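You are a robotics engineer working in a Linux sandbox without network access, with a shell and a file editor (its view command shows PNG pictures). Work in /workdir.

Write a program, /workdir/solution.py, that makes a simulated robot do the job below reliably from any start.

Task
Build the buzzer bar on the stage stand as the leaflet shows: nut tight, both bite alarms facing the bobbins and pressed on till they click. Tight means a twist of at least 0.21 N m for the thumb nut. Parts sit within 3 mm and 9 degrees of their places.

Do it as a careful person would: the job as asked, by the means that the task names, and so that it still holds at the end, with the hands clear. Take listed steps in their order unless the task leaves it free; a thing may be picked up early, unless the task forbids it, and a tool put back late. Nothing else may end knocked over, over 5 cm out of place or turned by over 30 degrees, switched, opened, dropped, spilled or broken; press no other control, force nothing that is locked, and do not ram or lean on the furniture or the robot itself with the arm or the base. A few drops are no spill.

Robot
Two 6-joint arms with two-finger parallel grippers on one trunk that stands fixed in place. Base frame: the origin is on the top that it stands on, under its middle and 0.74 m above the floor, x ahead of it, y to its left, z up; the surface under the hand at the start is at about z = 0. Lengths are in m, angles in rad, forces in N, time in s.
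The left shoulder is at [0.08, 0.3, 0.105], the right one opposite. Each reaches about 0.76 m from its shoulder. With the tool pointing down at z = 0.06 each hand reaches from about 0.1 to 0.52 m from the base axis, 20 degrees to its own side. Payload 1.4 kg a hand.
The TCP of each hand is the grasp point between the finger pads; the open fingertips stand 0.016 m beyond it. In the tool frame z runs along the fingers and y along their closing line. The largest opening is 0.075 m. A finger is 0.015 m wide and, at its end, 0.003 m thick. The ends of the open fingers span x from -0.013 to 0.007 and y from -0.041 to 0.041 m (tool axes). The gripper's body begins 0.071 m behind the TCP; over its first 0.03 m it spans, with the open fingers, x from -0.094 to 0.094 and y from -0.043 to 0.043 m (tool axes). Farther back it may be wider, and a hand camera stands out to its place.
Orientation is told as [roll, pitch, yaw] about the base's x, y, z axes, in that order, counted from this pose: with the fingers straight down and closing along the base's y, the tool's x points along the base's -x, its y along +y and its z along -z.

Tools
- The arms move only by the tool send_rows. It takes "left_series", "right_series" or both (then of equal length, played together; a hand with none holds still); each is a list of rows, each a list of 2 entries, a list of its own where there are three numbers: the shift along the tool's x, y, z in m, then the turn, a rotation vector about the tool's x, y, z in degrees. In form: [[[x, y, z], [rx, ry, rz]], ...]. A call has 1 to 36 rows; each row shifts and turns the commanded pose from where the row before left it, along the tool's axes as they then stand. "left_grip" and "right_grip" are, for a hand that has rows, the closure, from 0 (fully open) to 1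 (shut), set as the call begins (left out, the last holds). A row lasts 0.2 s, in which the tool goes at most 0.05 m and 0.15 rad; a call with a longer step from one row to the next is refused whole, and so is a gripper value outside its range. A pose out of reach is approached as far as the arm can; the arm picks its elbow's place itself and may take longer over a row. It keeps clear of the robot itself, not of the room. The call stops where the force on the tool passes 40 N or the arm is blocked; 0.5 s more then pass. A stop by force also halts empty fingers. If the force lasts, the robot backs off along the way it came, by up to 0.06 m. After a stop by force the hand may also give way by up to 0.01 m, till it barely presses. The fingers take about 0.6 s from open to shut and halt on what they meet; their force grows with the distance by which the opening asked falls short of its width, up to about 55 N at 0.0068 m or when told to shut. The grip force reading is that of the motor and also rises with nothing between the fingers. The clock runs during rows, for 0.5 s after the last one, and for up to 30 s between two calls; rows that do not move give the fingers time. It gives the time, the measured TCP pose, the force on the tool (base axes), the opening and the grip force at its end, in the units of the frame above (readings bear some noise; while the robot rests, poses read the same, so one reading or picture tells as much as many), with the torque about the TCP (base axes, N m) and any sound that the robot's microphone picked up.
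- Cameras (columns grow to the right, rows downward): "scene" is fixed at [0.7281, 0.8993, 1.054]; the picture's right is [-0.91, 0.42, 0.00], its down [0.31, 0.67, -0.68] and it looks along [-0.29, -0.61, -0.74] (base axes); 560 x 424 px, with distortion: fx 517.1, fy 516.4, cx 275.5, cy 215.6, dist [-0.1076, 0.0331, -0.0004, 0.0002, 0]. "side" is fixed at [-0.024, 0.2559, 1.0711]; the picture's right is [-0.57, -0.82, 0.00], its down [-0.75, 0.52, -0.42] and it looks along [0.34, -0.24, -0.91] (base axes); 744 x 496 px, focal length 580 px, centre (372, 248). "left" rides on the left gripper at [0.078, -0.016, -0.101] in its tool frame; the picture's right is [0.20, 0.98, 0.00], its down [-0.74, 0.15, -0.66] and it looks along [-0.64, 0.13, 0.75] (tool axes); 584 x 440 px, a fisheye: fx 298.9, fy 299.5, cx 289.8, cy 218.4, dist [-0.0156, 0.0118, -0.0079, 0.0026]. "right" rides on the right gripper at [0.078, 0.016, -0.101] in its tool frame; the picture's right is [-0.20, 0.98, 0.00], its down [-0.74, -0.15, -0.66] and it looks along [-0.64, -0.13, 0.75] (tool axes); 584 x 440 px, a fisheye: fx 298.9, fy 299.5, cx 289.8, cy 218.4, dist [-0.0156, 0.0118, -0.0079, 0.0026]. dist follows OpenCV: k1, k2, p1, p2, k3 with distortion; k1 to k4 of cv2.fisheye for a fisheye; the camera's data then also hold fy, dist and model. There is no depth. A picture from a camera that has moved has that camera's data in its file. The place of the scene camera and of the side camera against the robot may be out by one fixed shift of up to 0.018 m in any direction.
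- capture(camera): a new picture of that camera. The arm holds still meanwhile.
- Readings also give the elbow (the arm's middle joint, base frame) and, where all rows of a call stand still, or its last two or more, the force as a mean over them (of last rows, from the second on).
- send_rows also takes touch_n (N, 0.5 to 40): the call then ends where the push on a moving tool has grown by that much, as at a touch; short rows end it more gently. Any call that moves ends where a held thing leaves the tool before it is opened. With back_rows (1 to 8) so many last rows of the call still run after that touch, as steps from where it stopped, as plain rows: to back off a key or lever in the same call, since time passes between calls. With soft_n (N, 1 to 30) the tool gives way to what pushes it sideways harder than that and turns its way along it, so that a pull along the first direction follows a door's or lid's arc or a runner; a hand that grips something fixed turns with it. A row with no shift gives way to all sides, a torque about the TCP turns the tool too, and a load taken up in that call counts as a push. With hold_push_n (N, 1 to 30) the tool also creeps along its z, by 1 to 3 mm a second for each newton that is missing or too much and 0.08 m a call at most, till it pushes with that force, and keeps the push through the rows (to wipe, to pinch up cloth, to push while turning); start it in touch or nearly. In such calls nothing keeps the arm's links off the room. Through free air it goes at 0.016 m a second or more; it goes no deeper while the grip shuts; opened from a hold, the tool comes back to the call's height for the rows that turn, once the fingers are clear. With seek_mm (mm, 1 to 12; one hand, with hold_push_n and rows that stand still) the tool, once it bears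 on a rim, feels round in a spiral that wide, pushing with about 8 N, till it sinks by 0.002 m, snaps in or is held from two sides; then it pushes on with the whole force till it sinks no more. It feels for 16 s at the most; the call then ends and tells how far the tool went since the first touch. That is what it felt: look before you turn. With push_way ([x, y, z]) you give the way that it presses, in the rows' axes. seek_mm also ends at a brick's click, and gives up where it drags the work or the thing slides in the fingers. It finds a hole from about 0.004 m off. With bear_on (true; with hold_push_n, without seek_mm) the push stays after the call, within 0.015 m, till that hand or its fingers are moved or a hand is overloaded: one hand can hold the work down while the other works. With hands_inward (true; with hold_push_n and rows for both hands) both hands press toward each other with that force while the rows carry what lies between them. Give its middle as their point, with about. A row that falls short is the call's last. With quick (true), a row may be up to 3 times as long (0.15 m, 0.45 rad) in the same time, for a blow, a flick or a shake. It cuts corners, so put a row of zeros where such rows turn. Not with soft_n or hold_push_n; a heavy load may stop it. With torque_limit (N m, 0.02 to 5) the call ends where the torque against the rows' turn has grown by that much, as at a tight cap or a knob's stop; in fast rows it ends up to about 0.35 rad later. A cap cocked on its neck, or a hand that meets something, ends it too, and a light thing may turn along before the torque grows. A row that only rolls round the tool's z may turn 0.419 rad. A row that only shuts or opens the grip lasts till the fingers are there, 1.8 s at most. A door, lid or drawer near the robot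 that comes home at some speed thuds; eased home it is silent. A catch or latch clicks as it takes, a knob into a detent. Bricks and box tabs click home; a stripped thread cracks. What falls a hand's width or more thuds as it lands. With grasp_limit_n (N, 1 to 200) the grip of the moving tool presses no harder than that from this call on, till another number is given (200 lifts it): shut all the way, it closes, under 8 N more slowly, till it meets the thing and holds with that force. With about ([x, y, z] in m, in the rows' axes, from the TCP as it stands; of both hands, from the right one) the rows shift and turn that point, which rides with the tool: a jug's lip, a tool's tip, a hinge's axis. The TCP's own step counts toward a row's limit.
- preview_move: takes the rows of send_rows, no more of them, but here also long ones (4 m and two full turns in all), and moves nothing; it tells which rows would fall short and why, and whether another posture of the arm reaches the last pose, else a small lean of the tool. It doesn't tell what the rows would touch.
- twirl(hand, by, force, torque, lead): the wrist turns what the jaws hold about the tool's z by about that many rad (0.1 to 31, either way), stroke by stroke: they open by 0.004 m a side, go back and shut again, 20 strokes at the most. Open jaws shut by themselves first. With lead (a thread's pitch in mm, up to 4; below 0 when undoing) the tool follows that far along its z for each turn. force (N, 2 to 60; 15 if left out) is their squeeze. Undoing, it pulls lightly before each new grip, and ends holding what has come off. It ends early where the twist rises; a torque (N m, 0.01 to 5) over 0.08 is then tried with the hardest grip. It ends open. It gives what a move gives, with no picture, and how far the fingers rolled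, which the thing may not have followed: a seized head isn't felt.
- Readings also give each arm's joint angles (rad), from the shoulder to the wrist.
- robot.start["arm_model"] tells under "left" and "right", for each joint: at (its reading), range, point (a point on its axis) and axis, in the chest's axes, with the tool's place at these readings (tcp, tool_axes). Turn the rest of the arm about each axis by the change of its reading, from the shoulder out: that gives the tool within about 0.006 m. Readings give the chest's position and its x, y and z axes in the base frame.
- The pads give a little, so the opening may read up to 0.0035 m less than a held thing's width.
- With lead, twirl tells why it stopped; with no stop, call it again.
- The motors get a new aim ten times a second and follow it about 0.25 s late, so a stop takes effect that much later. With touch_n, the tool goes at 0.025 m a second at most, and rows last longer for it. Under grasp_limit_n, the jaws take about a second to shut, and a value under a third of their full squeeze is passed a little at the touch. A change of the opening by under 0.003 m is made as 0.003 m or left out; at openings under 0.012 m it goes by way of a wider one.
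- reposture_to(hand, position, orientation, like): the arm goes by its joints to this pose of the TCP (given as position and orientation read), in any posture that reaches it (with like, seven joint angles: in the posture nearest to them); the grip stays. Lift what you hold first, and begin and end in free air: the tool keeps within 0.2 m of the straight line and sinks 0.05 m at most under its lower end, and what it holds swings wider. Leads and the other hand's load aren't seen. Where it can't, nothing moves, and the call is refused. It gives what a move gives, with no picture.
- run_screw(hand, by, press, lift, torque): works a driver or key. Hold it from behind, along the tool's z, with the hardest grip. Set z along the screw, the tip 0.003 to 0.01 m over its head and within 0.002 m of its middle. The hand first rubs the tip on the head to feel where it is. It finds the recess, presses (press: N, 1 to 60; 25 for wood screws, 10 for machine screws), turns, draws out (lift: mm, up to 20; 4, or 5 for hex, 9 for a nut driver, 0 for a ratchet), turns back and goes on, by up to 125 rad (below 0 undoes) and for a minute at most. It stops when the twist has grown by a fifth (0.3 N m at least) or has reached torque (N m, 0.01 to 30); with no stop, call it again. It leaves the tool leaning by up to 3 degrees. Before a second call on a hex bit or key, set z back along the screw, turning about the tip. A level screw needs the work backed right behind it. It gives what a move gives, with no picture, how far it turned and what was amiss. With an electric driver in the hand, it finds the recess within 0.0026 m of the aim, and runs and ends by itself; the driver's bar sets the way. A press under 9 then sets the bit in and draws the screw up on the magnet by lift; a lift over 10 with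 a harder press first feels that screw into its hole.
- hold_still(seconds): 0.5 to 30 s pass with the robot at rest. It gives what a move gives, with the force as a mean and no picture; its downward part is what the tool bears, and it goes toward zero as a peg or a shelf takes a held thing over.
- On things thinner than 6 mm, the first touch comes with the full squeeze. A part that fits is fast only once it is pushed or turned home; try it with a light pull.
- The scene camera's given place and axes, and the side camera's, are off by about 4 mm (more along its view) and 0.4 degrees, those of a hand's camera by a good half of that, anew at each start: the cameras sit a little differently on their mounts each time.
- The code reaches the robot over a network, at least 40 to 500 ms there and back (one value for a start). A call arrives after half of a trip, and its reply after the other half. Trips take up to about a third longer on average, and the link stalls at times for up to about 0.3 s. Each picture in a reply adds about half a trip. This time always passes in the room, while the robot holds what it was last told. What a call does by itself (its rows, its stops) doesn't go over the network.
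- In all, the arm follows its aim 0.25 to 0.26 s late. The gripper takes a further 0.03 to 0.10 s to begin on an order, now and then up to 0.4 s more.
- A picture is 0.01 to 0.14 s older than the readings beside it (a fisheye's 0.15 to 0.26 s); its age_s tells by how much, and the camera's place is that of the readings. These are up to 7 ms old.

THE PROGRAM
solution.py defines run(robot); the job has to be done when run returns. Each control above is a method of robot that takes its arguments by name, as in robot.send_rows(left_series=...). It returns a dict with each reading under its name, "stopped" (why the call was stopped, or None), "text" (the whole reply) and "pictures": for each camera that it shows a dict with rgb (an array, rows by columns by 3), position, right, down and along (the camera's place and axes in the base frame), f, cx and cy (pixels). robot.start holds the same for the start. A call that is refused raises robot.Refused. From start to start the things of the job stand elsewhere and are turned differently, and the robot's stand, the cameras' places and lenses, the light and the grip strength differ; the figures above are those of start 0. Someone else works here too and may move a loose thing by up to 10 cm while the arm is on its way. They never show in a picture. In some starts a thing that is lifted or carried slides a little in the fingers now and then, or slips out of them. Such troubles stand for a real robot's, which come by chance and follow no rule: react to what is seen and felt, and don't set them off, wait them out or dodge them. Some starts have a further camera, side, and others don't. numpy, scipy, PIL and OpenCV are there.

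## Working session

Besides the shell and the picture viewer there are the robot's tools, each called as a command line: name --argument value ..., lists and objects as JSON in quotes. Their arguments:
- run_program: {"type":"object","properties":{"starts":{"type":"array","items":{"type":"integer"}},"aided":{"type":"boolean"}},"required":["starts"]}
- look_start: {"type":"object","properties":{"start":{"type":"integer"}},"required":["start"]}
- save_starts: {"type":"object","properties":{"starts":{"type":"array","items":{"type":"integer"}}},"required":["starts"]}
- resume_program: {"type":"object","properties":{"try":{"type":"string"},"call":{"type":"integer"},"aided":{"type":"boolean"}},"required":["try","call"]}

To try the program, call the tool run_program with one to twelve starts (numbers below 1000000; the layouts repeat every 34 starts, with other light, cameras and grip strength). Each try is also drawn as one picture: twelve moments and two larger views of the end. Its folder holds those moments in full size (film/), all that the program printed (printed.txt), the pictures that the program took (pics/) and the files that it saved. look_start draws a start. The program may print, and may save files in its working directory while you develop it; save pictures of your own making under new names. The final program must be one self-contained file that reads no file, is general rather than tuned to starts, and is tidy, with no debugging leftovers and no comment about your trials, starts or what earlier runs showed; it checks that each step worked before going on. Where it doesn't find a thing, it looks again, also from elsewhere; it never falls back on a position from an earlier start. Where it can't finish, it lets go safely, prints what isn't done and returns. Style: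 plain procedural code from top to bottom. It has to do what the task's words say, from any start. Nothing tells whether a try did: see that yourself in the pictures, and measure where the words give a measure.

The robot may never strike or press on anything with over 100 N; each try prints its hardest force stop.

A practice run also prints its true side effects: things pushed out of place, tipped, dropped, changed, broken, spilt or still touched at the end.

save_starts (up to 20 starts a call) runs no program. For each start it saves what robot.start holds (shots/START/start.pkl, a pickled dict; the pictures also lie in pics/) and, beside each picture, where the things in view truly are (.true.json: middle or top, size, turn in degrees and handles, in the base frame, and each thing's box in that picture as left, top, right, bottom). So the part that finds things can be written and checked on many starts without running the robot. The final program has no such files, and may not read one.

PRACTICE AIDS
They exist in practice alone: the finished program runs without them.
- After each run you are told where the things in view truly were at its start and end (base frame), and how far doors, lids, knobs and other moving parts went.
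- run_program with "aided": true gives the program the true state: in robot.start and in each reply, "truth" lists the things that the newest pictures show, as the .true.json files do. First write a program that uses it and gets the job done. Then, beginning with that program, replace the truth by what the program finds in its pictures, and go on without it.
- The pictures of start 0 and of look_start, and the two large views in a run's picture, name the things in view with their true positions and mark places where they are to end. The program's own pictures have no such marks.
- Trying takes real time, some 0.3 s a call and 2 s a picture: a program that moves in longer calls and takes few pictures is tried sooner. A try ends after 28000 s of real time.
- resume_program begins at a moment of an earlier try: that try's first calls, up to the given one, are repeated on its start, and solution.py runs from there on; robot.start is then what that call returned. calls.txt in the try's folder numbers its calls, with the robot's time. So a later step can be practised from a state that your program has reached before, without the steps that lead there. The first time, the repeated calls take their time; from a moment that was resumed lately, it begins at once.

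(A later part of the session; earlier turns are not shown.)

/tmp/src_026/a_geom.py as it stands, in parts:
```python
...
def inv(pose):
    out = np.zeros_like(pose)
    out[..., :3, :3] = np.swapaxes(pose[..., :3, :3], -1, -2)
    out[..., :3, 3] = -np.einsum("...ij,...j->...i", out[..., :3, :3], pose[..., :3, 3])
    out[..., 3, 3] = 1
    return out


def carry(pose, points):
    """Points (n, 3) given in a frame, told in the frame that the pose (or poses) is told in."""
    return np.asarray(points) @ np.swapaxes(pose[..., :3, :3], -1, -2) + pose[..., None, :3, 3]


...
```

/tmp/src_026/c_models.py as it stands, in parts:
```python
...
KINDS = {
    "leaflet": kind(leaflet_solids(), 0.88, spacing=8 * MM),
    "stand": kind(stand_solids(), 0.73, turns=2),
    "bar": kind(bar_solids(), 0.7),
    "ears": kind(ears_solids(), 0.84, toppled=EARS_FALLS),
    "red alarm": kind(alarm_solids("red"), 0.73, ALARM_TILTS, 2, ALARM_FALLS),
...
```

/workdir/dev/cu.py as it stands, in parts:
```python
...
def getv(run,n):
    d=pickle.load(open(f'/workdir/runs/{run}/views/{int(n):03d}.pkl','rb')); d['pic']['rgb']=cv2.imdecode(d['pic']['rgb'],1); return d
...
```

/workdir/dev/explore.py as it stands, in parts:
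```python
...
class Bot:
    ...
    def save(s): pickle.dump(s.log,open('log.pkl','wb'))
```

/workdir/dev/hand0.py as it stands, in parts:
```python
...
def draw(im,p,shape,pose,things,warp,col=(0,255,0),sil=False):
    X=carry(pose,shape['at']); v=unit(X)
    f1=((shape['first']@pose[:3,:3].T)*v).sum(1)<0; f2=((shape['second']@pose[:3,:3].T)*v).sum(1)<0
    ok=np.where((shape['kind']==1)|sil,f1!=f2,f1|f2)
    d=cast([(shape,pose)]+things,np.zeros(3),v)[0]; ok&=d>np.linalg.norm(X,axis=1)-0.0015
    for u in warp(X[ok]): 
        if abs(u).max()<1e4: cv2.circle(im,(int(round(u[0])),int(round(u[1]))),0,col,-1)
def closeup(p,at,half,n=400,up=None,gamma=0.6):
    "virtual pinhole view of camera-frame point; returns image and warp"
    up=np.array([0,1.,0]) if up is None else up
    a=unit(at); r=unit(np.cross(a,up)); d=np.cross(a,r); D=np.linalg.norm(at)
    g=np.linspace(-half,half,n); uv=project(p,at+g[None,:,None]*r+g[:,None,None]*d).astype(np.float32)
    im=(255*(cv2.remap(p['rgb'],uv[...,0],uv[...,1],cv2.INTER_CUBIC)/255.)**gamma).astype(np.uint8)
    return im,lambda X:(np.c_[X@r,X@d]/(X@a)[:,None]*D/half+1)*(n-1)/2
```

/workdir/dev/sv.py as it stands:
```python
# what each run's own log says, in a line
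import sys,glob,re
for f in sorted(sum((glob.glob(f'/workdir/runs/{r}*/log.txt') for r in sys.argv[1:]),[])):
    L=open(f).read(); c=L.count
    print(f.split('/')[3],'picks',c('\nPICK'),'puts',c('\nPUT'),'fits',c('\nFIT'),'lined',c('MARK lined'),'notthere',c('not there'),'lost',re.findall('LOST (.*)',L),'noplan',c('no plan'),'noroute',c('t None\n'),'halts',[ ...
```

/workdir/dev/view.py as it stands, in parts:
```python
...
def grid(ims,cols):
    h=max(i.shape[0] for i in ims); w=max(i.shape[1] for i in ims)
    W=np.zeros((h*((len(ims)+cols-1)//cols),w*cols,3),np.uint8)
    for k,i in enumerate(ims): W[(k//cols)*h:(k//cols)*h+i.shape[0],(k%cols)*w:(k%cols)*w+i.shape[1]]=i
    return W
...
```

```bash
cd /workdir; python3 dev/sv.py 026; echo; grep -nE "PICK|not there|FIT|PUT|LOST|HALT|ASKEW|MARK step|no plan|RAKE|HEARD|closed|down|t None" runs/026_start143/log.txt | tail -50 | cut -c1-220
```

```text
026_start136 picks 16 puts 4 fits 11 lined 10 notthere 1 lost ['bar'] noplan 0 noroute 0 halts [] wiggles 7 looks 138 ready ['45.900'] twist 0.557 snaps 2
026_start137 picks 15 puts 3 fits 12 lined 11 notthere 0 lost ['bar', 'nut'] noplan 0 noroute 0 halts [] wiggles 8 looks 143 ready ['120.600'] twist 0.472 snaps 2
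026_start138 picks 15 puts 5 fits 11 lined 11 notthere 0 lost [] noplan 0 noroute 0 halts [] wiggles 8 looks 141 ready ['91.200'] twist 0.512 snaps 2
026_start139 picks 14 puts 4 fits 10 lined 10 notthere 0 lost ['blue alarm'] noplan 0 noroute 0 halts [] wiggles 0 looks 133 ready ['149.600'] twist 0.54 snaps 2
026_start140 picks 15 puts 5 fits 10 lined 10 notthere 0 lost [] noplan 0 noroute 0 halts [] wiggles 0 looks 132 ready ['72.000'] twist 0.576 snaps 2
026_start141 picks 21 puts 10 fits 11 lined 10 notthere 1 lost [] noplan 0 noroute 1 halts [] wiggles 0 looks 185 ready ['194.300'] twist 0.504 snaps 2
026_start142 picks 14 puts 4 fits 10 lined 10 notthere 0 lost ['blue alarm'] noplan 0 noroute 0 halts [] wiggles 2 looks 128 ready ['90.700'] twist 0.507 snaps 2
026_start143 picks 15 puts 7 fits 7 lined 6 notthere 2 lost ['nut', 'red alarm'] noplan 4 noroute 0 halts ['the force on the tool passed its limit a'] wiggles 0 looks 129 ready ['62.200'] twist 0.478 snaps 0
026_start144 picks 21 puts 6 fits 13 lined 13 notthere 0 lost [] noplan 0 noroute 1 halts [] wiggles 13 looks 168 ready ['251.800'] twist 0.38 snaps 2
026_start145 picks 19 puts 7 fits 11 lined 10 notthere 0 lost ['ears'] noplan 0 noroute 1 halts [] wiggles 0 looks 158 ready ['124.500'] twist 0.64 snaps 2
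026_start146 picks 17 puts 7 fits 10 lined 10 notthere 0 lost [] noplan 0 noroute 0 halts [] wiggles 0 looks 144 ready ['113.600'] twist 0.506 snaps 2
026_start147 picks 16 puts 0 fits 2 lined 2 notthere 13 lost ['arm', 'arm', 'arm', 'arm'] noplan 0 noroute 0 halts [] wiggles 0 looks 271 ready ['181.400'] twist 0.523 snaps 0

434:HALT stopped in row 8 (left hand): the torque grew by the amount asked; the commanded pose is now the measured one [] [3.6, -1.3, 3.4]
470:MARK step arm 182 404.800 look 50
472:PICK arm right 0.136 0.040 0.000 [ 0.     0.006  0.019  1.927  1.927 -0.516] [0.511 0.016 0.02 ]
497:closed 25.000 25.600 31.500
506:PUT arm [ 0.226 -0.066  0.   ]
521:HALT stopped in row 4 (right hand): the force on the tool passed its limit at 50 N (the readings are from after the stop); the commanded pose is now the measured one [] [-3.2, 1.1, 17.0]
522:down [ -0.475   1.082  10.552  37.219 -22.918 -12.344] [-3.2, 1.1, 17.0]
538:PICK arm left 0.057 0.048 0.000 [-0.    -0.003  0.018 -2.082  2.082  0.274] [ 0.226 -0.061  0.018]
554:closed 25.000 25.600 31.300
561:FIT arm 0.313
627:MARK step arm 232 486.000 look 64
629:PICK arm left 0.120 0.041 0.000 [ 0.    -0.059  0.018 -1.716 -2.544 -0.075] [0.116 0.129 0.018]
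649:closed 18.300 18.800 31.200
659:PUT arm [0.127 0.087 0.003]
668:down [-0.026  0.336 -0.242  2.651  2.971  1.984] [0.1, -1.5, 3.9]
677:PICK arm right 0.066 0.048 0.000 [-0.    -0.002  0.018 -2.13   2.13   0.186] [0.125 0.087 0.018]
697:closed 25.000 25.600 30.400
705:PUT arm [ 0.211 -0.027  0.   ]
717:down [ 1.219 -0.306 -0.018 -0.525  2.361 -1.45 ] [1.2, 2.1, 6.8]
727:PICK arm left 0.069 0.048 0.000 [-0.    -0.003  0.018 -2.082  2.082  0.274] [ 0.208 -0.028  0.018]
756:closed 25.000 25.600 31.500
769:FIT arm 0.342
862:MARK step ears 298 590.000 look 83
864:PICK ears left 0.142 0.063 0.000 [-0.     0.022  0.042 -1.714  1.714  0.781] [0.423 0.003 0.041]
885:closed 40.600 41.200 31.600
894:FIT ears 0.057
973:MARK step ears 330 635.000 look 92
975:PICK ears right 0.127 0.063 0.000 [ 0.     0.024  0.068  2.221 -2.221 -0.   ] [ 0.275 -0.29   0.068]
1001:closed 40.600 41.200 32.200
1010:PUT ears [ 0.228 -0.087  0.   ]
1018:PUT ears [ 0.255 -0.303 -0.   ]
1027:down [-0.677 -0.172 -0.063 -3.225 -2.231 -2.974] [2.6, 1.5, 6.4]
1033:PICK ears right 0.128 0.063 0.000 [ 0.     0.024  0.068  2.221 -2.221 -0.   ] [ 0.275 -0.29   0.068]
1059:closed 40.600 41.200 32.300
1068:PUT ears [ 0.216 -0.104  0.   ]
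1074:down [ 1.005 -0.504 -0.414 -0.159 -3.629 -4.667] [-0.1, 0.2, 4.5]
1081:PICK ears left 0.050 0.063 0.000 [-0.     0.023  0.068 -1.948  1.948  0.486] [ 0.228 -0.122  0.068]
1092:closed 40.600 41.200 32.000
1097:FIT ears 0.084
1181:MARK step red alarm 395 736.400 look 112
1183:PICK red alarm left 0.801 0.070 0.377 [-0.004  0.01   0.048  2.145 -1.937  0.936] [0.612 0.188 0.027]
1192:pick: not there [-0.  0.  0. -0. -0. -0.]
1199:no plan red alarm
1223:PICK red alarm left 1.917 0.070 0.377 [-0.004  0.01   0.048  2.145 -1.937  0.936] [0.612 0.188 0.027]
1237:pick: not there [ 0.004  0.002 -0.004  0.001 -0.009  0.016]
1260:no plan red alarm
1261:RAKE red alarm left [0.562 0.168 0.019] [0.642 0.198 0.019] [ 0.532  0.433 -0.728]
1267:LOST red alarm
1287:no plan red alarm
1300:no plan red alarm
```

```bash
cd /workdir; grep -nE "PICK|not there|FIT|PUT|LOST|HALT|ASKEW|MARK|no plan|RAKE|HEARD|closed|down|t None|site" runs/026_start147/log.txt | cut -c1-200 | head -150
```

```text
245:site nut 0.085 0.097 False
246:site ears 0.316 0.316 False
247:site red alarm 0.267 0.267 False
248:site red bobbin 0.069 0.105 False
249:site blue bobbin 0.064 0.064 False
250:MARK step bar 76 181.400 look 39
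252:PICK bar left 0.104 0.051 0.000 [-0.003  0.     0.019  0.     2.705  0.   ] [ 0.219 -0.059  0.019]
278:closed 27.800 28.600 35.200
291:FIT bar 0.364
339:MARK lined 98 239.900 look 46
369:MARK step nut 110 255.000 look 48
371:PICK nut right 0.116 0.043 0.000 [-0.002  0.     0.018  0.     2.88   0.   ] [ 0.402 -0.12   0.018]
391:closed 28.800 29.400 34.800
400:FIT nut 0.489
441:MARK lined 131 294.100 look 55
510:HALT stopped in row 20 (left hand): the torque grew by the amount asked; the commanded pose is now the measured one [] [-2.9, 4.4, 0.5]
523:MARK snug 184 488.500 look 61
543:MARK step arm 194 505.600 look 62
544:PICK arm left 1.074 0.040 0.000 [-0.003 -0.     0.019 -2.902  0.     1.202] [0.094 0.65  0.019]
549:pick: not there [-0.006 -0.008  0.009  0.035  0.301  0.07 ]
550:PICK arm left 0.094 0.029 0.000 [ 0.014 -0.002  0.004 -1.322 -1.014  1.014] [0.099 0.635 0.026]
555:pick: not there [-0.002 -0.017  0.001 -0.034 -0.081  0.006]
557:PICK arm left 0.151 0.027 0.000 [ 0.006 -0.041  0.004  0.914 -1.584 -1.584] [0.057 0.654 0.022]
566:pick: not there [ 0.    -0.     0.     0.001 -0.005 -0.002]
567:LOST arm
729:PICK arm left 0.086 0.027 0.000 [-0.007 -0.021  0.004  1.322  1.014  1.014] [0.051 0.67  0.023]
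734:pick: not there [ 0.     0.02  -0.007 -0.044 -0.16  -0.251]
735:PICK arm left 0.226 0.048 0.000 [-0.023  0.     0.019  2.902 -0.     1.202] [0.025 0.643 0.047]
744:pick: not there [-0.    -0.     0.    -0.001  0.     0.001]
883:PICK arm left 0.086 0.027 0.000 [-0.006 -0.019  0.004  1.412  0.815  0.815] [-0.017  0.652  0.029]
888:pick: not there [-0.004  0.019 -0.005 -0.047 -0.117 -0.225]
889:LOST arm
1036:PICK arm left 0.261 0.023 0.000 [ 0.    -0.027  0.018  2.082  2.082 -0.274] [0.082 0.718 0.023]
1042:pick: not there [0. 0. 0. 0. 0. 0.]
1197:PICK arm left 0.438 0.048 0.000 [-0.023  0.     0.019  0.     2.356  0.   ] [0.065 0.69  0.038]
1202:pick: not there [0. 0. 0. 0. 0. 0.]
1292:PICK arm left 0.264 0.029 0.000 [ 0.013  0.003  0.004 -0.914 -1.584  1.584] [0.135 0.638 0.023]
1297:pick: not there [ 0.047 -0.008 -0.029 -0.166  0.101  0.065]
1298:LOST arm
1430:PICK arm left 0.169 0.048 0.000 [-0.02   0.     0.019  2.996 -0.     0.945] [0.286 0.625 0.032]
1437:pick: not there [ 0.    -0.001  0.001  0.     0.034  0.025]
1508:PICK arm left 1.928 0.040 0.000 [0.003 0.    0.019 0.    2.356 0.   ] [0.118 0.644 0.019]
1513:pick: not there [-0.005  0.014  0.007  0.05   0.273 -0.007]
1515:PICK arm left 0.057 0.029 0.000 [-0.014  0.     0.004  1.209  1.209  1.209] [0.102 0.629 0.027]
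1525:closed 0.000 7.300 0.100
1526:LOST arm
1574:PICK arm left 0.275 0.048 0.000 [ 0.023  0.     0.019 -0.    -2.356 -0.   ] [-0.011  0.692  0.036]
1581:pick: not there [ 0.  0. -0. -0.  0.  0.]
1675:PICK arm left 0.078 0.029 0.000 [ 0.014 -0.002  0.004 -1.322 -1.014  1.014] [0.134 0.631 0.026]
1681:pick: not there [-0.    -0.017  0.003  0.002 -0.141  0.009]
1682:MARK FAILED 631 1801.500 look 272
```

```bash
cd /workdir; grep -nE "(found|hint) arm|^look" runs/026_start147/log.txt | awk '/look/{l=$0;next}{print l, $0}' | cut -c1-220 | head -70; grep -E "(seen|vague|unclear) arm|^look" runs/026_start147/log.txt | awk '/^look/{l=$0;next}{print l, $0}' | head -50 | cut -c1-200
```

```text
1:look 1 left 11:found arm [0.295 0.407 0.602] [0. 0. 1.] 2.261 {sha=0.55 agr=0.50 col=0.00 see=1.00 bar=1.00 len=252 step=1.1}
12:look 2 right 23:found arm [ 0.644 -0.197 -2.909] [0. 0. 1.] 2.214 {sha=0.59 agr=0.37 col=0.00 see=1.00 bar=1.00 len=140 step=1.5}
24:look 3 left 34:found arm [0.3   0.408 0.593] [0. 0. 1.] 2.304 {sha=0.55 agr=0.53 col=0.00 see=1.00 bar=1.00 len=246 step=0.9}
35:look 4 right 46:hint arm [ 0.643 -0.199 -2.883] [0. 0. 1.] 1.200 {sha=0.58 agr=0.31 col=0.00 see=1.00 bar=1.00 len=145 step=1.2}
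102:look 12 left 109:hint arm [ 0.636 -0.198 -2.948] [0. 0. 1.] 1.093 {sha=0.58 agr=0.15 col=0.00 see=1.00 bar=1.00 len=160 step=1.5}
121:look 14 right 123:hint arm [ 0.637 -0.203 -3.037] [0. 0. 1.] 1.158 {sha=0.44 agr=0.55 col=0.00 see=1.00 bar=1.00 len=459 step=1.8}
125:look 15 left 127:hint arm [0.397 0.697 2.713] [ 0.    -0.276 -0.961] 0.811 {sha=0.55 agr=0.94 col=0.00 see=0.86 bar=1.00 len=210 step=6.1}
129:look 16 left 130:found arm [0.296 0.65  0.845] [-0.94   0.071 -0.335] 1.859 {sha=0.56 agr=0.93 col=0.00 see=1.00 bar=1.00 len=378 step=7.8}
177:look 24 left 179:hint arm [0.316 0.652 1.351] [-0.94   0.071 -0.335] 1.029 {sha=0.53 agr=0.92 col=0.00 see=1.00 bar=1.00 len=449 step=2.8}
181:look 25 left 183:hint arm [0.148 0.641 3.145] [ 0.998  0.07  -0.001] 0.916 {sha=0.50 agr=0.96 col=0.00 see=1.00 bar=1.00 len=326 step=3.7}
185:look 26 left 186:hint arm [ 0.167  0.652 -0.003] [-0.998  0.07  -0.001] 1.054 {sha=0.45 agr=0.68 col=0.00 see=1.00 bar=1.00 len=481 step=3.9}
188:look 27 left 190:hint arm [0.153 0.628 0.363] [-0.94   0.071 -0.335] 0.939 {sha=0.54 agr=0.96 col=0.00 see=1.00 bar=1.00 len=253 step=6.6}
192:look 28 left 193:found arm [ 0.067  0.653 -3.121] [ 0.998  0.07  -0.001] 2.174 {sha=0.62 agr=0.98 col=0.00 see=0.77 bar=1.00 len=290 step=2.8}
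195:look 29 left 197:hint arm [0.053 0.711 2.524] [ 0.94   0.071 -0.335] 0.843 {sha=0.55 agr=0.86 col=0.00 see=1.00 bar=1.00 len=417 step=7.4}
202:look 31 left 204:found arm [ 0.009  0.664 -1.517] [-0.94   0.071 -0.335] 2.007 {sha=0.60 agr=0.86 col=0.00 see=0.71 bar=1.00 len=342 step=3.5}
209:look 33 left 211:hint arm [0.019 0.666 1.788] [ 0.94   0.071 -0.335] 0.917 {sha=0.47 agr=0.86 col=0.00 see=1.00 bar=1.00 len=378 step=2.0}
226:look 36 left 228:found arm [ 0.099  0.645 -3.105] [ 0.998  0.07  -0.001] 2.143 {sha=0.55 agr=0.92 col=0.00 see=0.93 bar=1.00 len=459 step=4.3}
569:look 66 left 572:hint arm [ 0.157  0.64  -1.285] [ 0.94   0.071 -0.335] 0.927 {sha=0.44 agr=0.69 col=0.00 see=1.00 bar=1.00 len=397 step=4.3}
574:look 67 left 577:hint arm [0.108 0.633 2.304] [ 0.998  0.07  -0.001] 0.986 {sha=0.55 agr=0.76 col=0.00 see=1.00 bar=1.00 len=420 step=3.9}
591:look 71 left 595:hint arm [-0.025  0.632 -0.344] [-0.94   0.071 -0.335] 0.825 {sha=0.51 agr=0.94 col=0.00 see=1.00 bar=1.00 len=334 step=7.7}
637:look 78 left 640:hint arm [-0.018  0.698  3.239] [-0.94   0.071 -0.335] 0.955 {sha=0.55 agr=0.88 col=0.00 see=0.97 bar=1.00 len=471 step=4.3}
646:look 80 left 650:hint arm [0.095 0.639 3.047] [-0.998  0.07  -0.001] 0.927 {sha=0.50 agr=0.89 col=0.00 see=1.00 bar=1.00 len=428 step=7.4}
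652:look 81 left 655:hint arm [ 0.152  0.639 -3.028] [ 0.998  0.07  -0.001] 0.849 {sha=0.50 agr=0.91 col=0.00 see=0.94 bar=1.00 len=477 step=4.6}
662:look 83 left 665:hint arm [0.142 0.643 1.907] [ 0.998  0.07  -0.001] 0.983 {sha=0.53 agr=0.99 col=0.00 see=0.95 bar=1.00 len=401 step=2.3}
671:look 85 left 676:hint arm [ 0.159  0.648 -1.364] [ 0.94   0.071 -0.335] 0.976 {sha=0.49 agr=0.79 col=0.00 see=1.00 bar=1.00 len=477 step=2.1}
681:look 87 left 684:hint arm [ 0.198  0.639 -1.091] [ 0.94   0.071 -0.335] 0.877 {sha=0.44 agr=0.62 col=0.00 see=0.94 bar=1.00 len=414 step=5.5}
686:look 88 left 689:hint arm [ 0.097  0.643 -1.386] [ 0.94   0.071 -0.335] 0.989 {sha=0.46 agr=0.61 col=0.00 see=1.00 bar=1.00 len=375 step=3.0}
716:look 93 left 719:found arm [ 0.117  0.643 -0.894] [ 0.94   0.071 -0.335] 1.953 {sha=0.58 agr=0.81 col=0.00 see=0.70 bar=1.00 len=345 step=6.4}
721:look 94 left 723:found arm [ 0.074  0.629 -1.204] [-0.998  0.07  -0.001] 1.910 {sha=0.51 agr=0.92 col=0.00 see=1.00 bar=1.00 len=273 step=3.9}
737:look 97 left 743:hint arm [-0.021  0.635  1.15 ] [-0.94   0.071 -0.335] 0.783 {sha=0.46 agr=0.68 col=0.00 see=0.77 bar=1.00 len=563 step=6.6}
746:look 98 left 750:hint arm [0.061 0.638 2.969] [-0.998  0.07  -0.001] 0.884 {sha=0.54 agr=0.75 col=0.00 see=0.87 bar=1.00 len=319 step=5.9}
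773:look 101 left 776:hint arm [ 0.008  0.648 -1.375] [ 0.94   0.071 -0.335] 1.107 {sha=0.54 agr=0.89 col=0.00 see=1.00 bar=1.00 len=493 step=1.9}
778:look 102 left 781:hint arm [ 0.034  0.641 -3.159] [ 0.998  0.07  -0.001] 0.987 {sha=0.46 agr=0.97 col=0.00 see=1.00 bar=1.00 len=463 step=2.5}
783:look 103 left 790:hint arm [ 0.09   0.649 -3.325] [-0.998  0.07  -0.001] 1.060 {sha=0.53 agr=0.77 col=0.00 see=0.93 bar=1.00 len=318 step=2.3}
796:look 105 left 799:found arm [ 0.074  0.645 -1.596] [-0.998  0.07  -0.001] 2.031 {sha=0.58 agr=0.97 col=0.00 see=0.79 bar=1.00 len=390 step=2.2}
801:look 106 left 803:hint arm [0.183 0.636 3.099] [ 0.998  0.07  -0.001] 1.068 {sha=0.51 agr=0.93 col=0.00 see=0.96 bar=1.00 len=391 step=2.5}
805:look 107 left 807:hint arm [ 0.157  0.643 -3.104] [ 0.998  0.07  -0.001] 1.035 {sha=0.46 agr=0.95 col=0.00 see=1.00 bar=1.00 len=513 step=2.6}
821:look 109 left 823:hint arm [0.058 0.667 1.267] [-0.94   0.071 -0.335] 0.910 {sha=0.57 agr=0.49 col=0.00 see=0.73 bar=1.00 len=243 step=3.5}
847:look 115 left 849:found arm [0.13  0.631 0.774] [ 0.94   0.071 -0.335] 1.896 {sha=0.62 agr=0.99 col=0.00 see=0.96 bar=1.00 len=362 step=8.7}
870:look 121 left 873:found arm [ 0.021  0.633 -1.331] [-0.998  0.07  -0.001] 2.042 {sha=0.62 agr=0.94 col=0.00 see=0.92 bar=1.00 len=345 step=3.7}
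891:look 125 left 898:hint arm [ 0.606 -0.137  2.335] [-0.998  0.07  -0.001] 1.212 {sha=0.63 agr=0.54 col=0.00 see=1.00 bar=1.00 len=52 step=0.5}
903:look 127 left 906:hint arm [ 0.027  0.64  -1.817] [-0.998  0.07  -0.001] 1.068 {sha=0.68 agr=1.00 col=0.00 see=0.64 bar=1.00 len=255 step=2.8}
908:look 128 left 911:hint arm [ 0.034  0.633 -3.227] [ 0.998  0.07  -0.001] 0.893 {sha=0.49 agr=0.82 col=0.00 see=0.92 bar=1.00 len=565 step=3.4}
913:look 129 left 916:hint arm [-0.012  0.629  0.232] [ 0.94   0.071 -0.335] 0.848 {sha=0.58 agr=1.00 col=0.00 see=0.98 bar=1.00 len=312 step=7.8}
918:look 130 left 921:hint arm [0.006 0.64  1.112] [-0.94   0.071 -0.335] 0.937 {sha=0.51 agr=0.76 col=0.00 see=0.71 bar=1.00 len=478 step=3.2}
947:look 135 left 954:found arm [ 0.154  0.672 -2.691] [ 0.    -0.276 -0.961] 2.052 {sha=0.67 agr=0.97 col=0.00 see=0.88 bar=1.00 len=135 step=2.5}
971:look 139 left 974:hint arm [0.128 0.638 1.016] [-0.94   0.071 -0.335] 0.914 {sha=0.51 agr=0.69 col=0.00 see=0.87 bar=1.00 len=357 step=4.2}
976:look 140 left 979:hint arm [-0.014  0.642 -1.331] [ 0.94   0.071 -0.335] 1.099 {sha=0.50 agr=0.65 col=0.00 see=1.00 bar=1.00 len=529 step=1.2}
981:look 141 left 984:found arm [ 0.1    0.629 -1.024] [-0.998  0.07  -0.001] 2.000 {sha=0.57 agr=0.90 col=0.00 see=0.98 bar=1.00 len=338 step=3.7}
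993:look 144 left 995:found arm [ 0.21   0.636 -1.247] [ 0.94   0.071 -0.335] 2.024 {sha=0.51 agr=0.88 col=0.00 see=0.75 bar=1.00 len=280 step=6.1}
997:look 145 left 999:hint arm [0.092 0.636 1.575] [ 0.998  0.07  -0.001] 0.906 {sha=0.45 agr=0.92 col=0.00 see=1.00 bar=1.00 len=512 step=0.9}
1001:look 146 left 1002:hint arm [0.001 0.633 3.022] [ 0.998  0.07  -0.001] 0.916 {sha=0.50 agr=0.81 col=0.00 see=1.00 bar=1.00 len=478 step=6.6}
1004:look 147 left 1006:hint arm [0.325 0.628 1.255] [-0.94   0.071 -0.335] 0.926 {sha=0.44 agr=0.97 col=0.00 see=0.66 bar=1.00 len=303 step=6.8}
1008:look 148 left 1010:hint arm [ 0.285  0.654 -1.778] [-0.94   0.071 -0.335] 0.915 {sha=0.44 agr=0.93 col=0.00 see=1.00 bar=1.00 len=645 step=2.9}
1016:look 150 left 1018:hint arm [0.294 0.632 3.152] [-0.998  0.07  -0.001] 0.901 {sha=0.51 agr=0.95 col=0.00 see=0.96 bar=1.00 len=475 step=2.6}
1020:look 151 left 1022:found arm [0.217 0.719 2.192] [ 0.    -0.276 -0.961] 1.822 {sha=0.55 agr=0.88 col=0.00 see=1.00 bar=1.00 len=319 step=6.1}
1028:look 153 left 1030:found arm [0.082 0.679 1.72 ] [ 0.998  0.07  -0.001] 1.885 {sha=0.55 agr=0.96 col=0.00 see=0.84 bar=1.00 len=418 step=2.6}
1038:look 155 left 1041:hint arm [0.149 0.632 0.325] [-0.94   0.071 -0.335] 0.706 {sha=0.51 agr=0.79 col=0.00 see=1.00 bar=1.00 len=779 step=7.9}
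1044:look 156 left 1046:hint arm [0.014 0.64  1.57 ] [ 0.998  0.07  -0.001] 0.984 {sha=0.54 agr=0.95 col=0.00 see=1.00 bar=1.00 len=407 step=1.4}
1068:look 160 left 1070:hint arm [0.124 0.63  1.212] [-0.94   0.071 -0.335] 0.869 {sha=0.44 agr=0.72 col=0.00 see=1.00 bar=1.00 len=477 step=6.3}
1072:look 161 left 1077:hint arm [ 0.089  0.635 -1.131] [ 0.94   0.071 -0.335] 0.972 {sha=0.43 agr=0.69 col=0.00 see=1.00 bar=1.00 len=445 step=3.3}
1091:look 163 left 1095:hint arm [0.128 0.643 0.005] [-0.998  0.07  -0.001] 1.069 {sha=0.44 agr=0.74 col=0.00 see=0.93 bar=1.00 len=466 step=1.6}
1107:look 165 left 1111:found arm [0.084 0.647 1.896] [ 0.94   0.071 -0.335] 2.130 {sha=0.60 agr=0.98 col=0.00 see=0.74 bar=1.00 len=505 step=5.4}
1128:look 170 left 1136:found arm [ 0.185  0.672 -3.039] [ 0.    -0.276 -0.961] 2.024 {sha=0.61 agr=0.96 col=0.00 see=0.96 bar=1.00 len=137 step=2.8}
1138:look 171 left 1141:hint arm [0.141 0.638 0.094] [-0.998  0.07  -0.001] 1.019 {sha=0.47 agr=0.74 col=0.00 see=1.00 bar=1.00 len=342 step=4.3}
1143:look 172 left 1146:found arm [ 0.277  0.642 -3.09 ] [ 0.998  0.07  -0.001] 2.157 {sha=0.64 agr=0.95 col=0.00 see=0.81 bar=1.00 len=398 step=2.3}
1148:look 173 left 1150:hint arm [0.308 0.691 3.06 ] [-0.94   0.071 -0.335] 0.972 {sha=0.52 agr=0.91 col=0.00 see=0.95 bar=1.00 len=422 step=2.2}
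1152:look 174 left 1154:found arm [0.143 0.624 0.569] [-0.94   0.071 -0.335] 1.910 {sha=0.56 agr=0.97 col=0.00 see=1.00 bar=1.00 len=291 step=8.0}
1159:look 176 left 1161:hint arm [ 0.163  0.636 -1.331] [ 0.94   0.071 -0.335] 0.924 {sha=0.43 agr=0.72 col=0.00 see=1.00 bar=1.00 len=405 step=2.5}
1163:look 177 left 1165:found arm [0.146 0.643 0.864] [-0.94   0.071 -0.335] 1.881 {sha=0.61 agr=0.98 col=0.00 see=0.56 bar=1.00 len=327 step=4.5}
look 5 left    vague arm True 0.375 21.405 -0.132 1.284 {sha=0.48 agr=0.22 col=0.00 see=0.28 bar=1.00 len=64 step=0.7}
look 7 left    seen arm True 1.000 86.578 0.362 2.445 {sha=0.90 agr=0.95 col=0.00 see=1.00 bar=1.00 len=418 step=2.0}
look 9 right    seen arm True 1.000 61.309 0.004 2.347 {sha=0.55 agr=0.64 col=0.00 see=1.00 bar=1.00 len=211 step=2.3}
look 12 left    seen arm True 0.577 34.072 -0.068 1.327 {sha=0.51 agr=0.46 col=0.00 see=0.43 bar=1.00 len=127 step=1.1}
look 15 left    seen arm True 1.000 133.273 0.194 3.527 {sha=0.73 agr=0.94 col=0.00 see=1.00 bar=1.00 len=535 step=3.3}
look 17 right    seen arm True 1.000 50.179 0.027 1.263 {sha=0.57 agr=0.76 col=0.00 see=1.00 bar=1.00 len=194 step=2.1}
look 22 left    seen arm True 0.606 56.006 0.388 1.551 {sha=0.93 agr=0.91 col=0.00 see=0.42 bar=1.00 len=150 step=2.5}
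look 22 left    vague arm True 0.308 25.174 -0.311 2.281 {sha=0.23 agr=0.82 col=0.00 see=0.49 bar=1.00 len=94 step=2.7}
look 23 left    seen arm True 0.423 56.104 -0.057 1.779 {sha=0.51 agr=0.50 col=0.00 see=0.61 bar=1.00 len=185 step=1.5}
look 23 left    seen arm True 0.952 90.674 0.010 3.318 {sha=0.55 agr=0.91 col=0.00 see=0.95 bar=1.00 len=370 step=3.1}
look 24 left    vague arm False 1.000 92.962 -0.399 2.493 {sha=0.14 agr=0.80 col=0.00 see=1.00 bar=1.00 len=397 step=1.6}
look 25 left    vague arm False 1.000 110.811 -0.520 2.506 {sha=0.02 agr=0.98 col=0.00 see=1.00 bar=1.00 len=421 step=1.8}
look 27 left    vague arm False 0.404 84.987 -0.537 2.389 {sha=0.00 agr=1.00 col=0.00 see=0.25 bar=1.00 len=88 step=0.1}
look 29 left    vague arm False 1.000 93.093 -0.576 2.981 {sha=0.11 agr=-0.30 col=0.00 see=1.00 bar=1.00 len=394 step=2.4}
look 30 left    seen arm True 1.000 126.236 0.013 3.563 {sha=0.55 agr=0.85 col=0.00 see=1.00 bar=1.00 len=530 step=2.6}
look 31 left    vague arm False 0.846 66.437 -0.355 2.363 {sha=0.34 agr=-0.32 col=0.00 see=0.75 bar=1.00 len=273 step=3.3}
look 32 left    seen arm True 0.442 75.377 -0.057 3.464 {sha=0.59 agr=-0.04 col=0.00 see=0.61 bar=1.00 len=301 step=4.2}
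look 33 left    vague arm False 1.000 115.551 -0.443 4.749 {sha=0.31 agr=-0.74 col=0.00 see=1.00 bar=1.00 len=431 step=2.1}
look 34 left    vague arm False 0.356 44.104 -0.474 5.967 {sha=0.18 agr=-0.06 col=0.00 see=0.38 bar=1.00 len=170 step=2.2}
look 35 right    seen arm True 1.000 60.656 -0.080 4.663 {sha=0.51 agr=0.35 col=0.00 see=1.00 bar=1.00 len=234 step=1.2}
look 36 left    vague arm False 0.904 117.767 -0.352 4.599 {sha=0.21 agr=0.58 col=0.00 see=0.90 bar=1.00 len=395 step=2.9}
look 37 right    seen arm True 0.385 24.805 0.090 1.252 {sha=0.66 agr=0.47 col=0.00 see=0.48 bar=1.00 len=103 step=1.0}
look 38 left    seen arm True 1.000 102.061 -0.149 10.241 {sha=0.44 agr=0.36 col=0.00 see=1.00 bar=1.00 len=473 step=3.4}
look 39 left    seen arm True 0.981 98.931 -0.150 2.857 {sha=0.40 agr=0.65 col=0.00 see=0.97 bar=1.00 len=417 step=3.0}
look 40 left    seen arm True 1.000 44.343 0.202 1.181 {sha=0.74 agr=0.82 col=0.00 see=1.00 bar=1.00 len=174 step=2.6}
look 41 left    seen arm True 0.933 40.614 0.210 0.864 {sha=0.75 agr=0.78 col=0.00 see=0.93 bar=1.00 len=172 step=2.1}
look 42 left    seen arm True 0.808 32.827 0.224 0.915 {sha=0.76 agr=0.75 col=0.00 see=0.78 bar=1.00 len=147 step=2.1}
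look 44 right    seen arm True 0.692 23.139 0.081 0.988 {sha=0.62 agr=0.70 col=0.00 see=0.57 bar=1.00 len=92 step=1.1}
look 46 right    seen arm True 0.683 22.569 0.047 0.798 {sha=0.59 agr=0.72 col=0.00 see=0.57 bar=1.00 len=93 step=1.1}
look 48 right    seen arm True 0.663 22.605 0.054 0.765 {sha=0.59 agr=0.74 col=0.00 see=0.58 bar=1.00 len=93 step=1.1}
look 58 left    seen arm True 1.000 40.304 0.218 0.739 {sha=0.76 agr=0.74 col=0.00 see=1.00 bar=1.00 len=155 step=2.4}
look 59 left    seen arm True 1.000 40.323 0.194 0.705 {sha=0.73 agr=0.75 col=0.00 see=1.00 bar=1.00 len=156 step=2.6}
look 60 left    seen arm True 1.000 39.944 0.226 0.677 {sha=0.77 agr=0.74 col=0.00 see=1.00 bar=1.00 len=157 step=2.4}
look 61 left    seen arm True 1.000 39.627 0.227 0.654 {sha=0.77 agr=0.72 col=0.00 see=1.00 bar=1.00 len=158 step=2.6}
look 62 left    seen arm True 1.000 39.436 0.231 0.642 {sha=0.77 agr=0.73 col=0.00 see=1.00 bar=1.00 len=154 step=2.3}
look 63 left    seen arm True 1.000 132.324 0.167 13.202 {sha=0.71 agr=0.68 col=0.00 see=0.88 bar=1.00 len=422 step=4.6}
look 64 left    seen arm True 0.673 119.853 -0.144 12.150 {sha=0.40 agr=0.99 col=0.00 see=0.34 bar=1.00 len=119 step=3.5}
look 65 left    seen arm True 1.000 32.574 0.024 0.891 {sha=0.60 agr=0.48 col=0.00 see=1.00 bar=1.00 len=157 step=1.0}
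look 65 left    unclear arm True 6.969 -0.561 {sha=0.09 agr=-0.03 col=0.00 see=1.00 bar=1.00 len=445 step=3.1}
look 65 left    vague arm False 1.000 86.573 -0.571 6.969 {sha=0.08 agr=-0.04 col=0.00 see=1.00 bar=1.00 len=447 step=2.9}
look 66 left    unclear arm False 9.806 -0.365 {sha=0.22 agr=0.39 col=0.00 see=0.98 bar=1.00 len=432 step=1.8}
look 66 left    vague arm False 0.942 109.094 -0.373 9.806 {sha=0.21 agr=0.39 col=0.00 see=0.98 bar=1.00 len=437 step=1.8}
look 67 left    unclear arm False 10.790 -0.176 {sha=0.36 agr=1.00 col=0.00 see=0.51 bar=1.00 len=237 step=3.1}
look 67 left    vague arm False 0.346 41.548 -0.245 10.790 {sha=0.29 agr=1.00 col=0.00 see=0.45 bar=1.00 len=187 step=1.3}
look 68 left    unclear arm False 8.280 -0.335 {sha=0.20 agr=0.91 col=0.00 see=0.84 bar=1.00 len=342 step=1.9}
look 68 left    vague arm False 0.962 99.452 -0.337 8.280 {sha=0.20 agr=0.88 col=0.00 see=0.84 bar=1.00 len=342 step=1.9}
look 69 left    unclear arm False 12.651 -0.404 {sha=0.17 agr=0.44 col=0.00 see=0.71 bar=1.00 len=367 step=1.0}
look 69 left    vague arm False 0.683 112.098 -0.420 12.651 {sha=0.15 agr=0.47 col=0.00 see=0.68 bar=1.00 len=317 step=1.0}
look 70 left    unclear arm False 7.925 -0.332 {sha=0.28 agr=0.23 col=0.00 see=1.00 bar=1.00 len=393 step=3.2}
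look 70 left    vague arm False 1.000 96.948 -0.372 7.925 {sha=0.31 agr=-0.24 col=0.00 see=1.00 bar=1.00 len=377 step=3.7}
```

View /workdir/runs/026_start147/film.png

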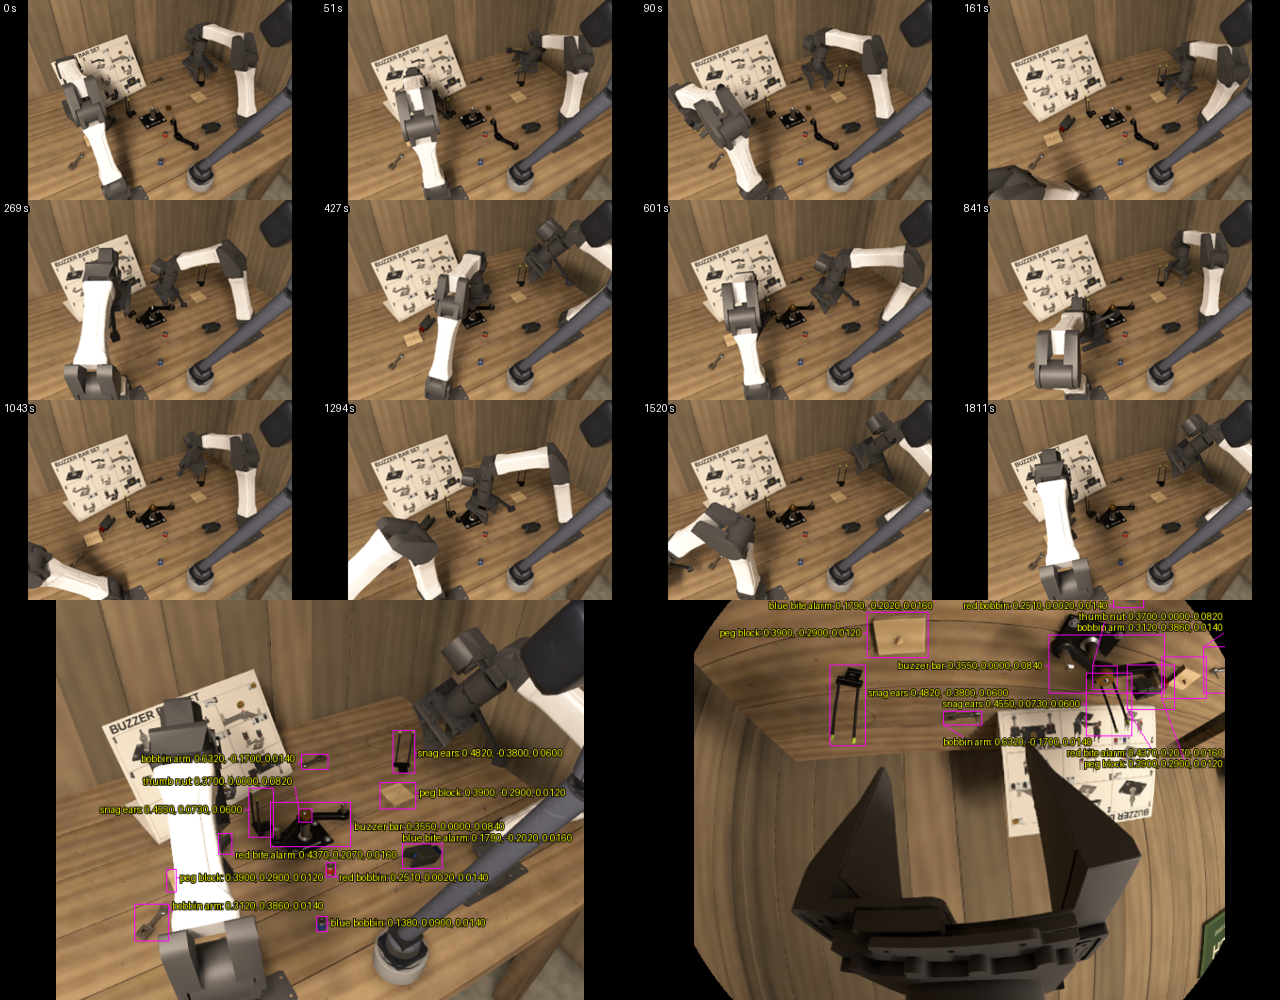

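```bash
cd /workdir/dev; python3 - <<'EOF'
from cu import *
run='026_start147'; out=[]
for at,half,ns in (((0.632,-0.17,0.01),0.07,(2,4,12,14)),((0.2,0.65,0.01),0.16,(15,16,28,36))):
  for n in ns:
    d=getv(run,n); p=d['pic']; Ci=inv(d['C'])
    im,warp=hand0.closeup(p,carry(Ci,[at])[0],half,400,up=d['C'][2,:3])
    if half>0.1:
      for nm,P,_,_ in d['things']:
        if nm=='arm': hand0.draw(im,p,KINDS[nm]['shape'],Ci@P,[],warp,(0,255,0))
    cv2.putText(im,str(n),(4,14),0,0.5,(255,255,0)); out.append(im)
V.save(V.grid(out,4))
EOF
sed -n 100,135p ../runs/026_start147/log.txt | cut -c1-200
```

```text
   seen peg block True 1.000 118.622 0.210 6.281 {sha=0.87 agr=0.63 col=0.00 see=1.00 bar=1.00 len=343 step=2.4}
go left 0.292
look 12 left
   seen peg block True 1.000 115.510 0.149 6.181 {sha=0.80 agr=0.90 col=0.00 see=1.00 bar=1.00 len=325 step=2.4}
   seen stand True 0.325 141.537 0.161 2.206 {sha=0.86 agr=0.70 col=0.00 see=0.35 bar=1.00 len=394 step=1.2}
   seen red alarm True 0.843 115.259 0.185 1.336 {sha=0.89 agr=0.94 col=0.93 see=0.85 bar=1.00 len=382 step=1.1}
   seen arm True 0.577 34.072 -0.068 1.327 {sha=0.51 agr=0.46 col=0.00 see=0.43 bar=1.00 len=127 step=1.1}
   seen ears True 1.000 142.077 0.087 0.842 {sha=0.90 agr=0.92 col=0.00 see=1.00 bar=1.00 len=735 step=0.8}
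   seen leaflet True 0.558 285.844 0.112 0.877 {sha=0.96 agr=0.91 col=0.00 see=0.53 bar=0.98 len=528 step=3.5}
hint arm [ 0.636 -0.198 -2.948] [0. 0. 1.] 1.093 {sha=0.58 agr=0.15 col=0.00 see=1.00 bar=1.00 len=160 step=1.5}
go right 0.303
look 13 right
   seen peg block True 0.325 40.127 0.214 3.565 {sha=0.87 agr=0.69 col=0.00 see=0.33 bar=0.95 len=40 step=1.4}
   seen red alarm True 1.000 55.460 0.104 1.837 {sha=0.82 agr=0.59 col=0.43 see=1.00 bar=1.00 len=216 step=1.2}
   seen stand True 1.000 111.457 0.091 0.855 {sha=0.80 agr=0.62 col=0.00 see=1.00 bar=1.00 len=756 step=1.3}
   seen ears True 0.840 78.291 0.127 0.566 {sha=0.94 agr=0.73 col=0.00 see=0.78 bar=0.99 len=314 step=1.0}
   seen red bobbin True 1.000 29.747 0.157 0.676 {sha=0.83 agr=0.80 col=0.78 see=1.00 bar=1.00 len=190 step=2.0}
   seen leaflet True 0.327 227.297 0.100 0.773 {sha=0.95 agr=0.68 col=0.00 see=0.38 bar=0.99 len=409 step=1.3}
   seen bar True 0.718 151.067 0.029 0.719 {sha=0.73 agr=0.48 col=0.00 see=0.74 bar=1.00 len=567 step=0.8}
   seen blue alarm True 1.000 122.865 0.082 3.557 {sha=0.78 agr=0.91 col=0.84 see=1.00 bar=1.00 len=492 step=2.0}
go right 0.428
look 14 right
   seen ears True 0.840 109.407 0.106 1.466 {sha=0.92 agr=0.81 col=0.00 see=0.81 bar=1.00 len=503 step=0.7}
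hint arm [ 0.637 -0.203 -3.037] [0. 0. 1.] 1.158 {sha=0.44 agr=0.55 col=0.00 see=1.00 bar=1.00 len=459 step=1.8}
go left 0.362
look 15 left
   seen arm True 1.000 133.273 0.194 3.527 {sha=0.73 agr=0.94 col=0.00 see=1.00 bar=1.00 len=535 step=3.3}
hint arm [0.397 0.697 2.713] [ 0.    -0.276 -0.961] 0.811 {sha=0.55 agr=0.94 col=0.00 see=0.86 bar=1.00 len=210 step=6.1}
go left 0.262
look 16 left
found arm [0.296 0.65  0.845] [-0.94   0.071 -0.335] 1.859 {sha=0.56 agr=0.93 col=0.00 see=1.00 bar=1.00 len=378 step=7.8}
go right 0.520
look 17 right
   seen peg block True 1.000 69.215 -0.053 3.887 {sha=0.69 agr=0.07 col=0.00 see=1.00 bar=1.00 len=194 step=2.4}
   seen arm True 1.000 50.179 0.027 1.263 {sha=0.57 agr=0.76 col=0.00 see=1.00 bar=1.00 len=194 step=2.1}
   seen stand True 0.841 115.764 0.094 1.082 {sha=0.79 agr=0.87 col=0.00 see=0.71 bar=1.00 len=706 step=2.1}
```

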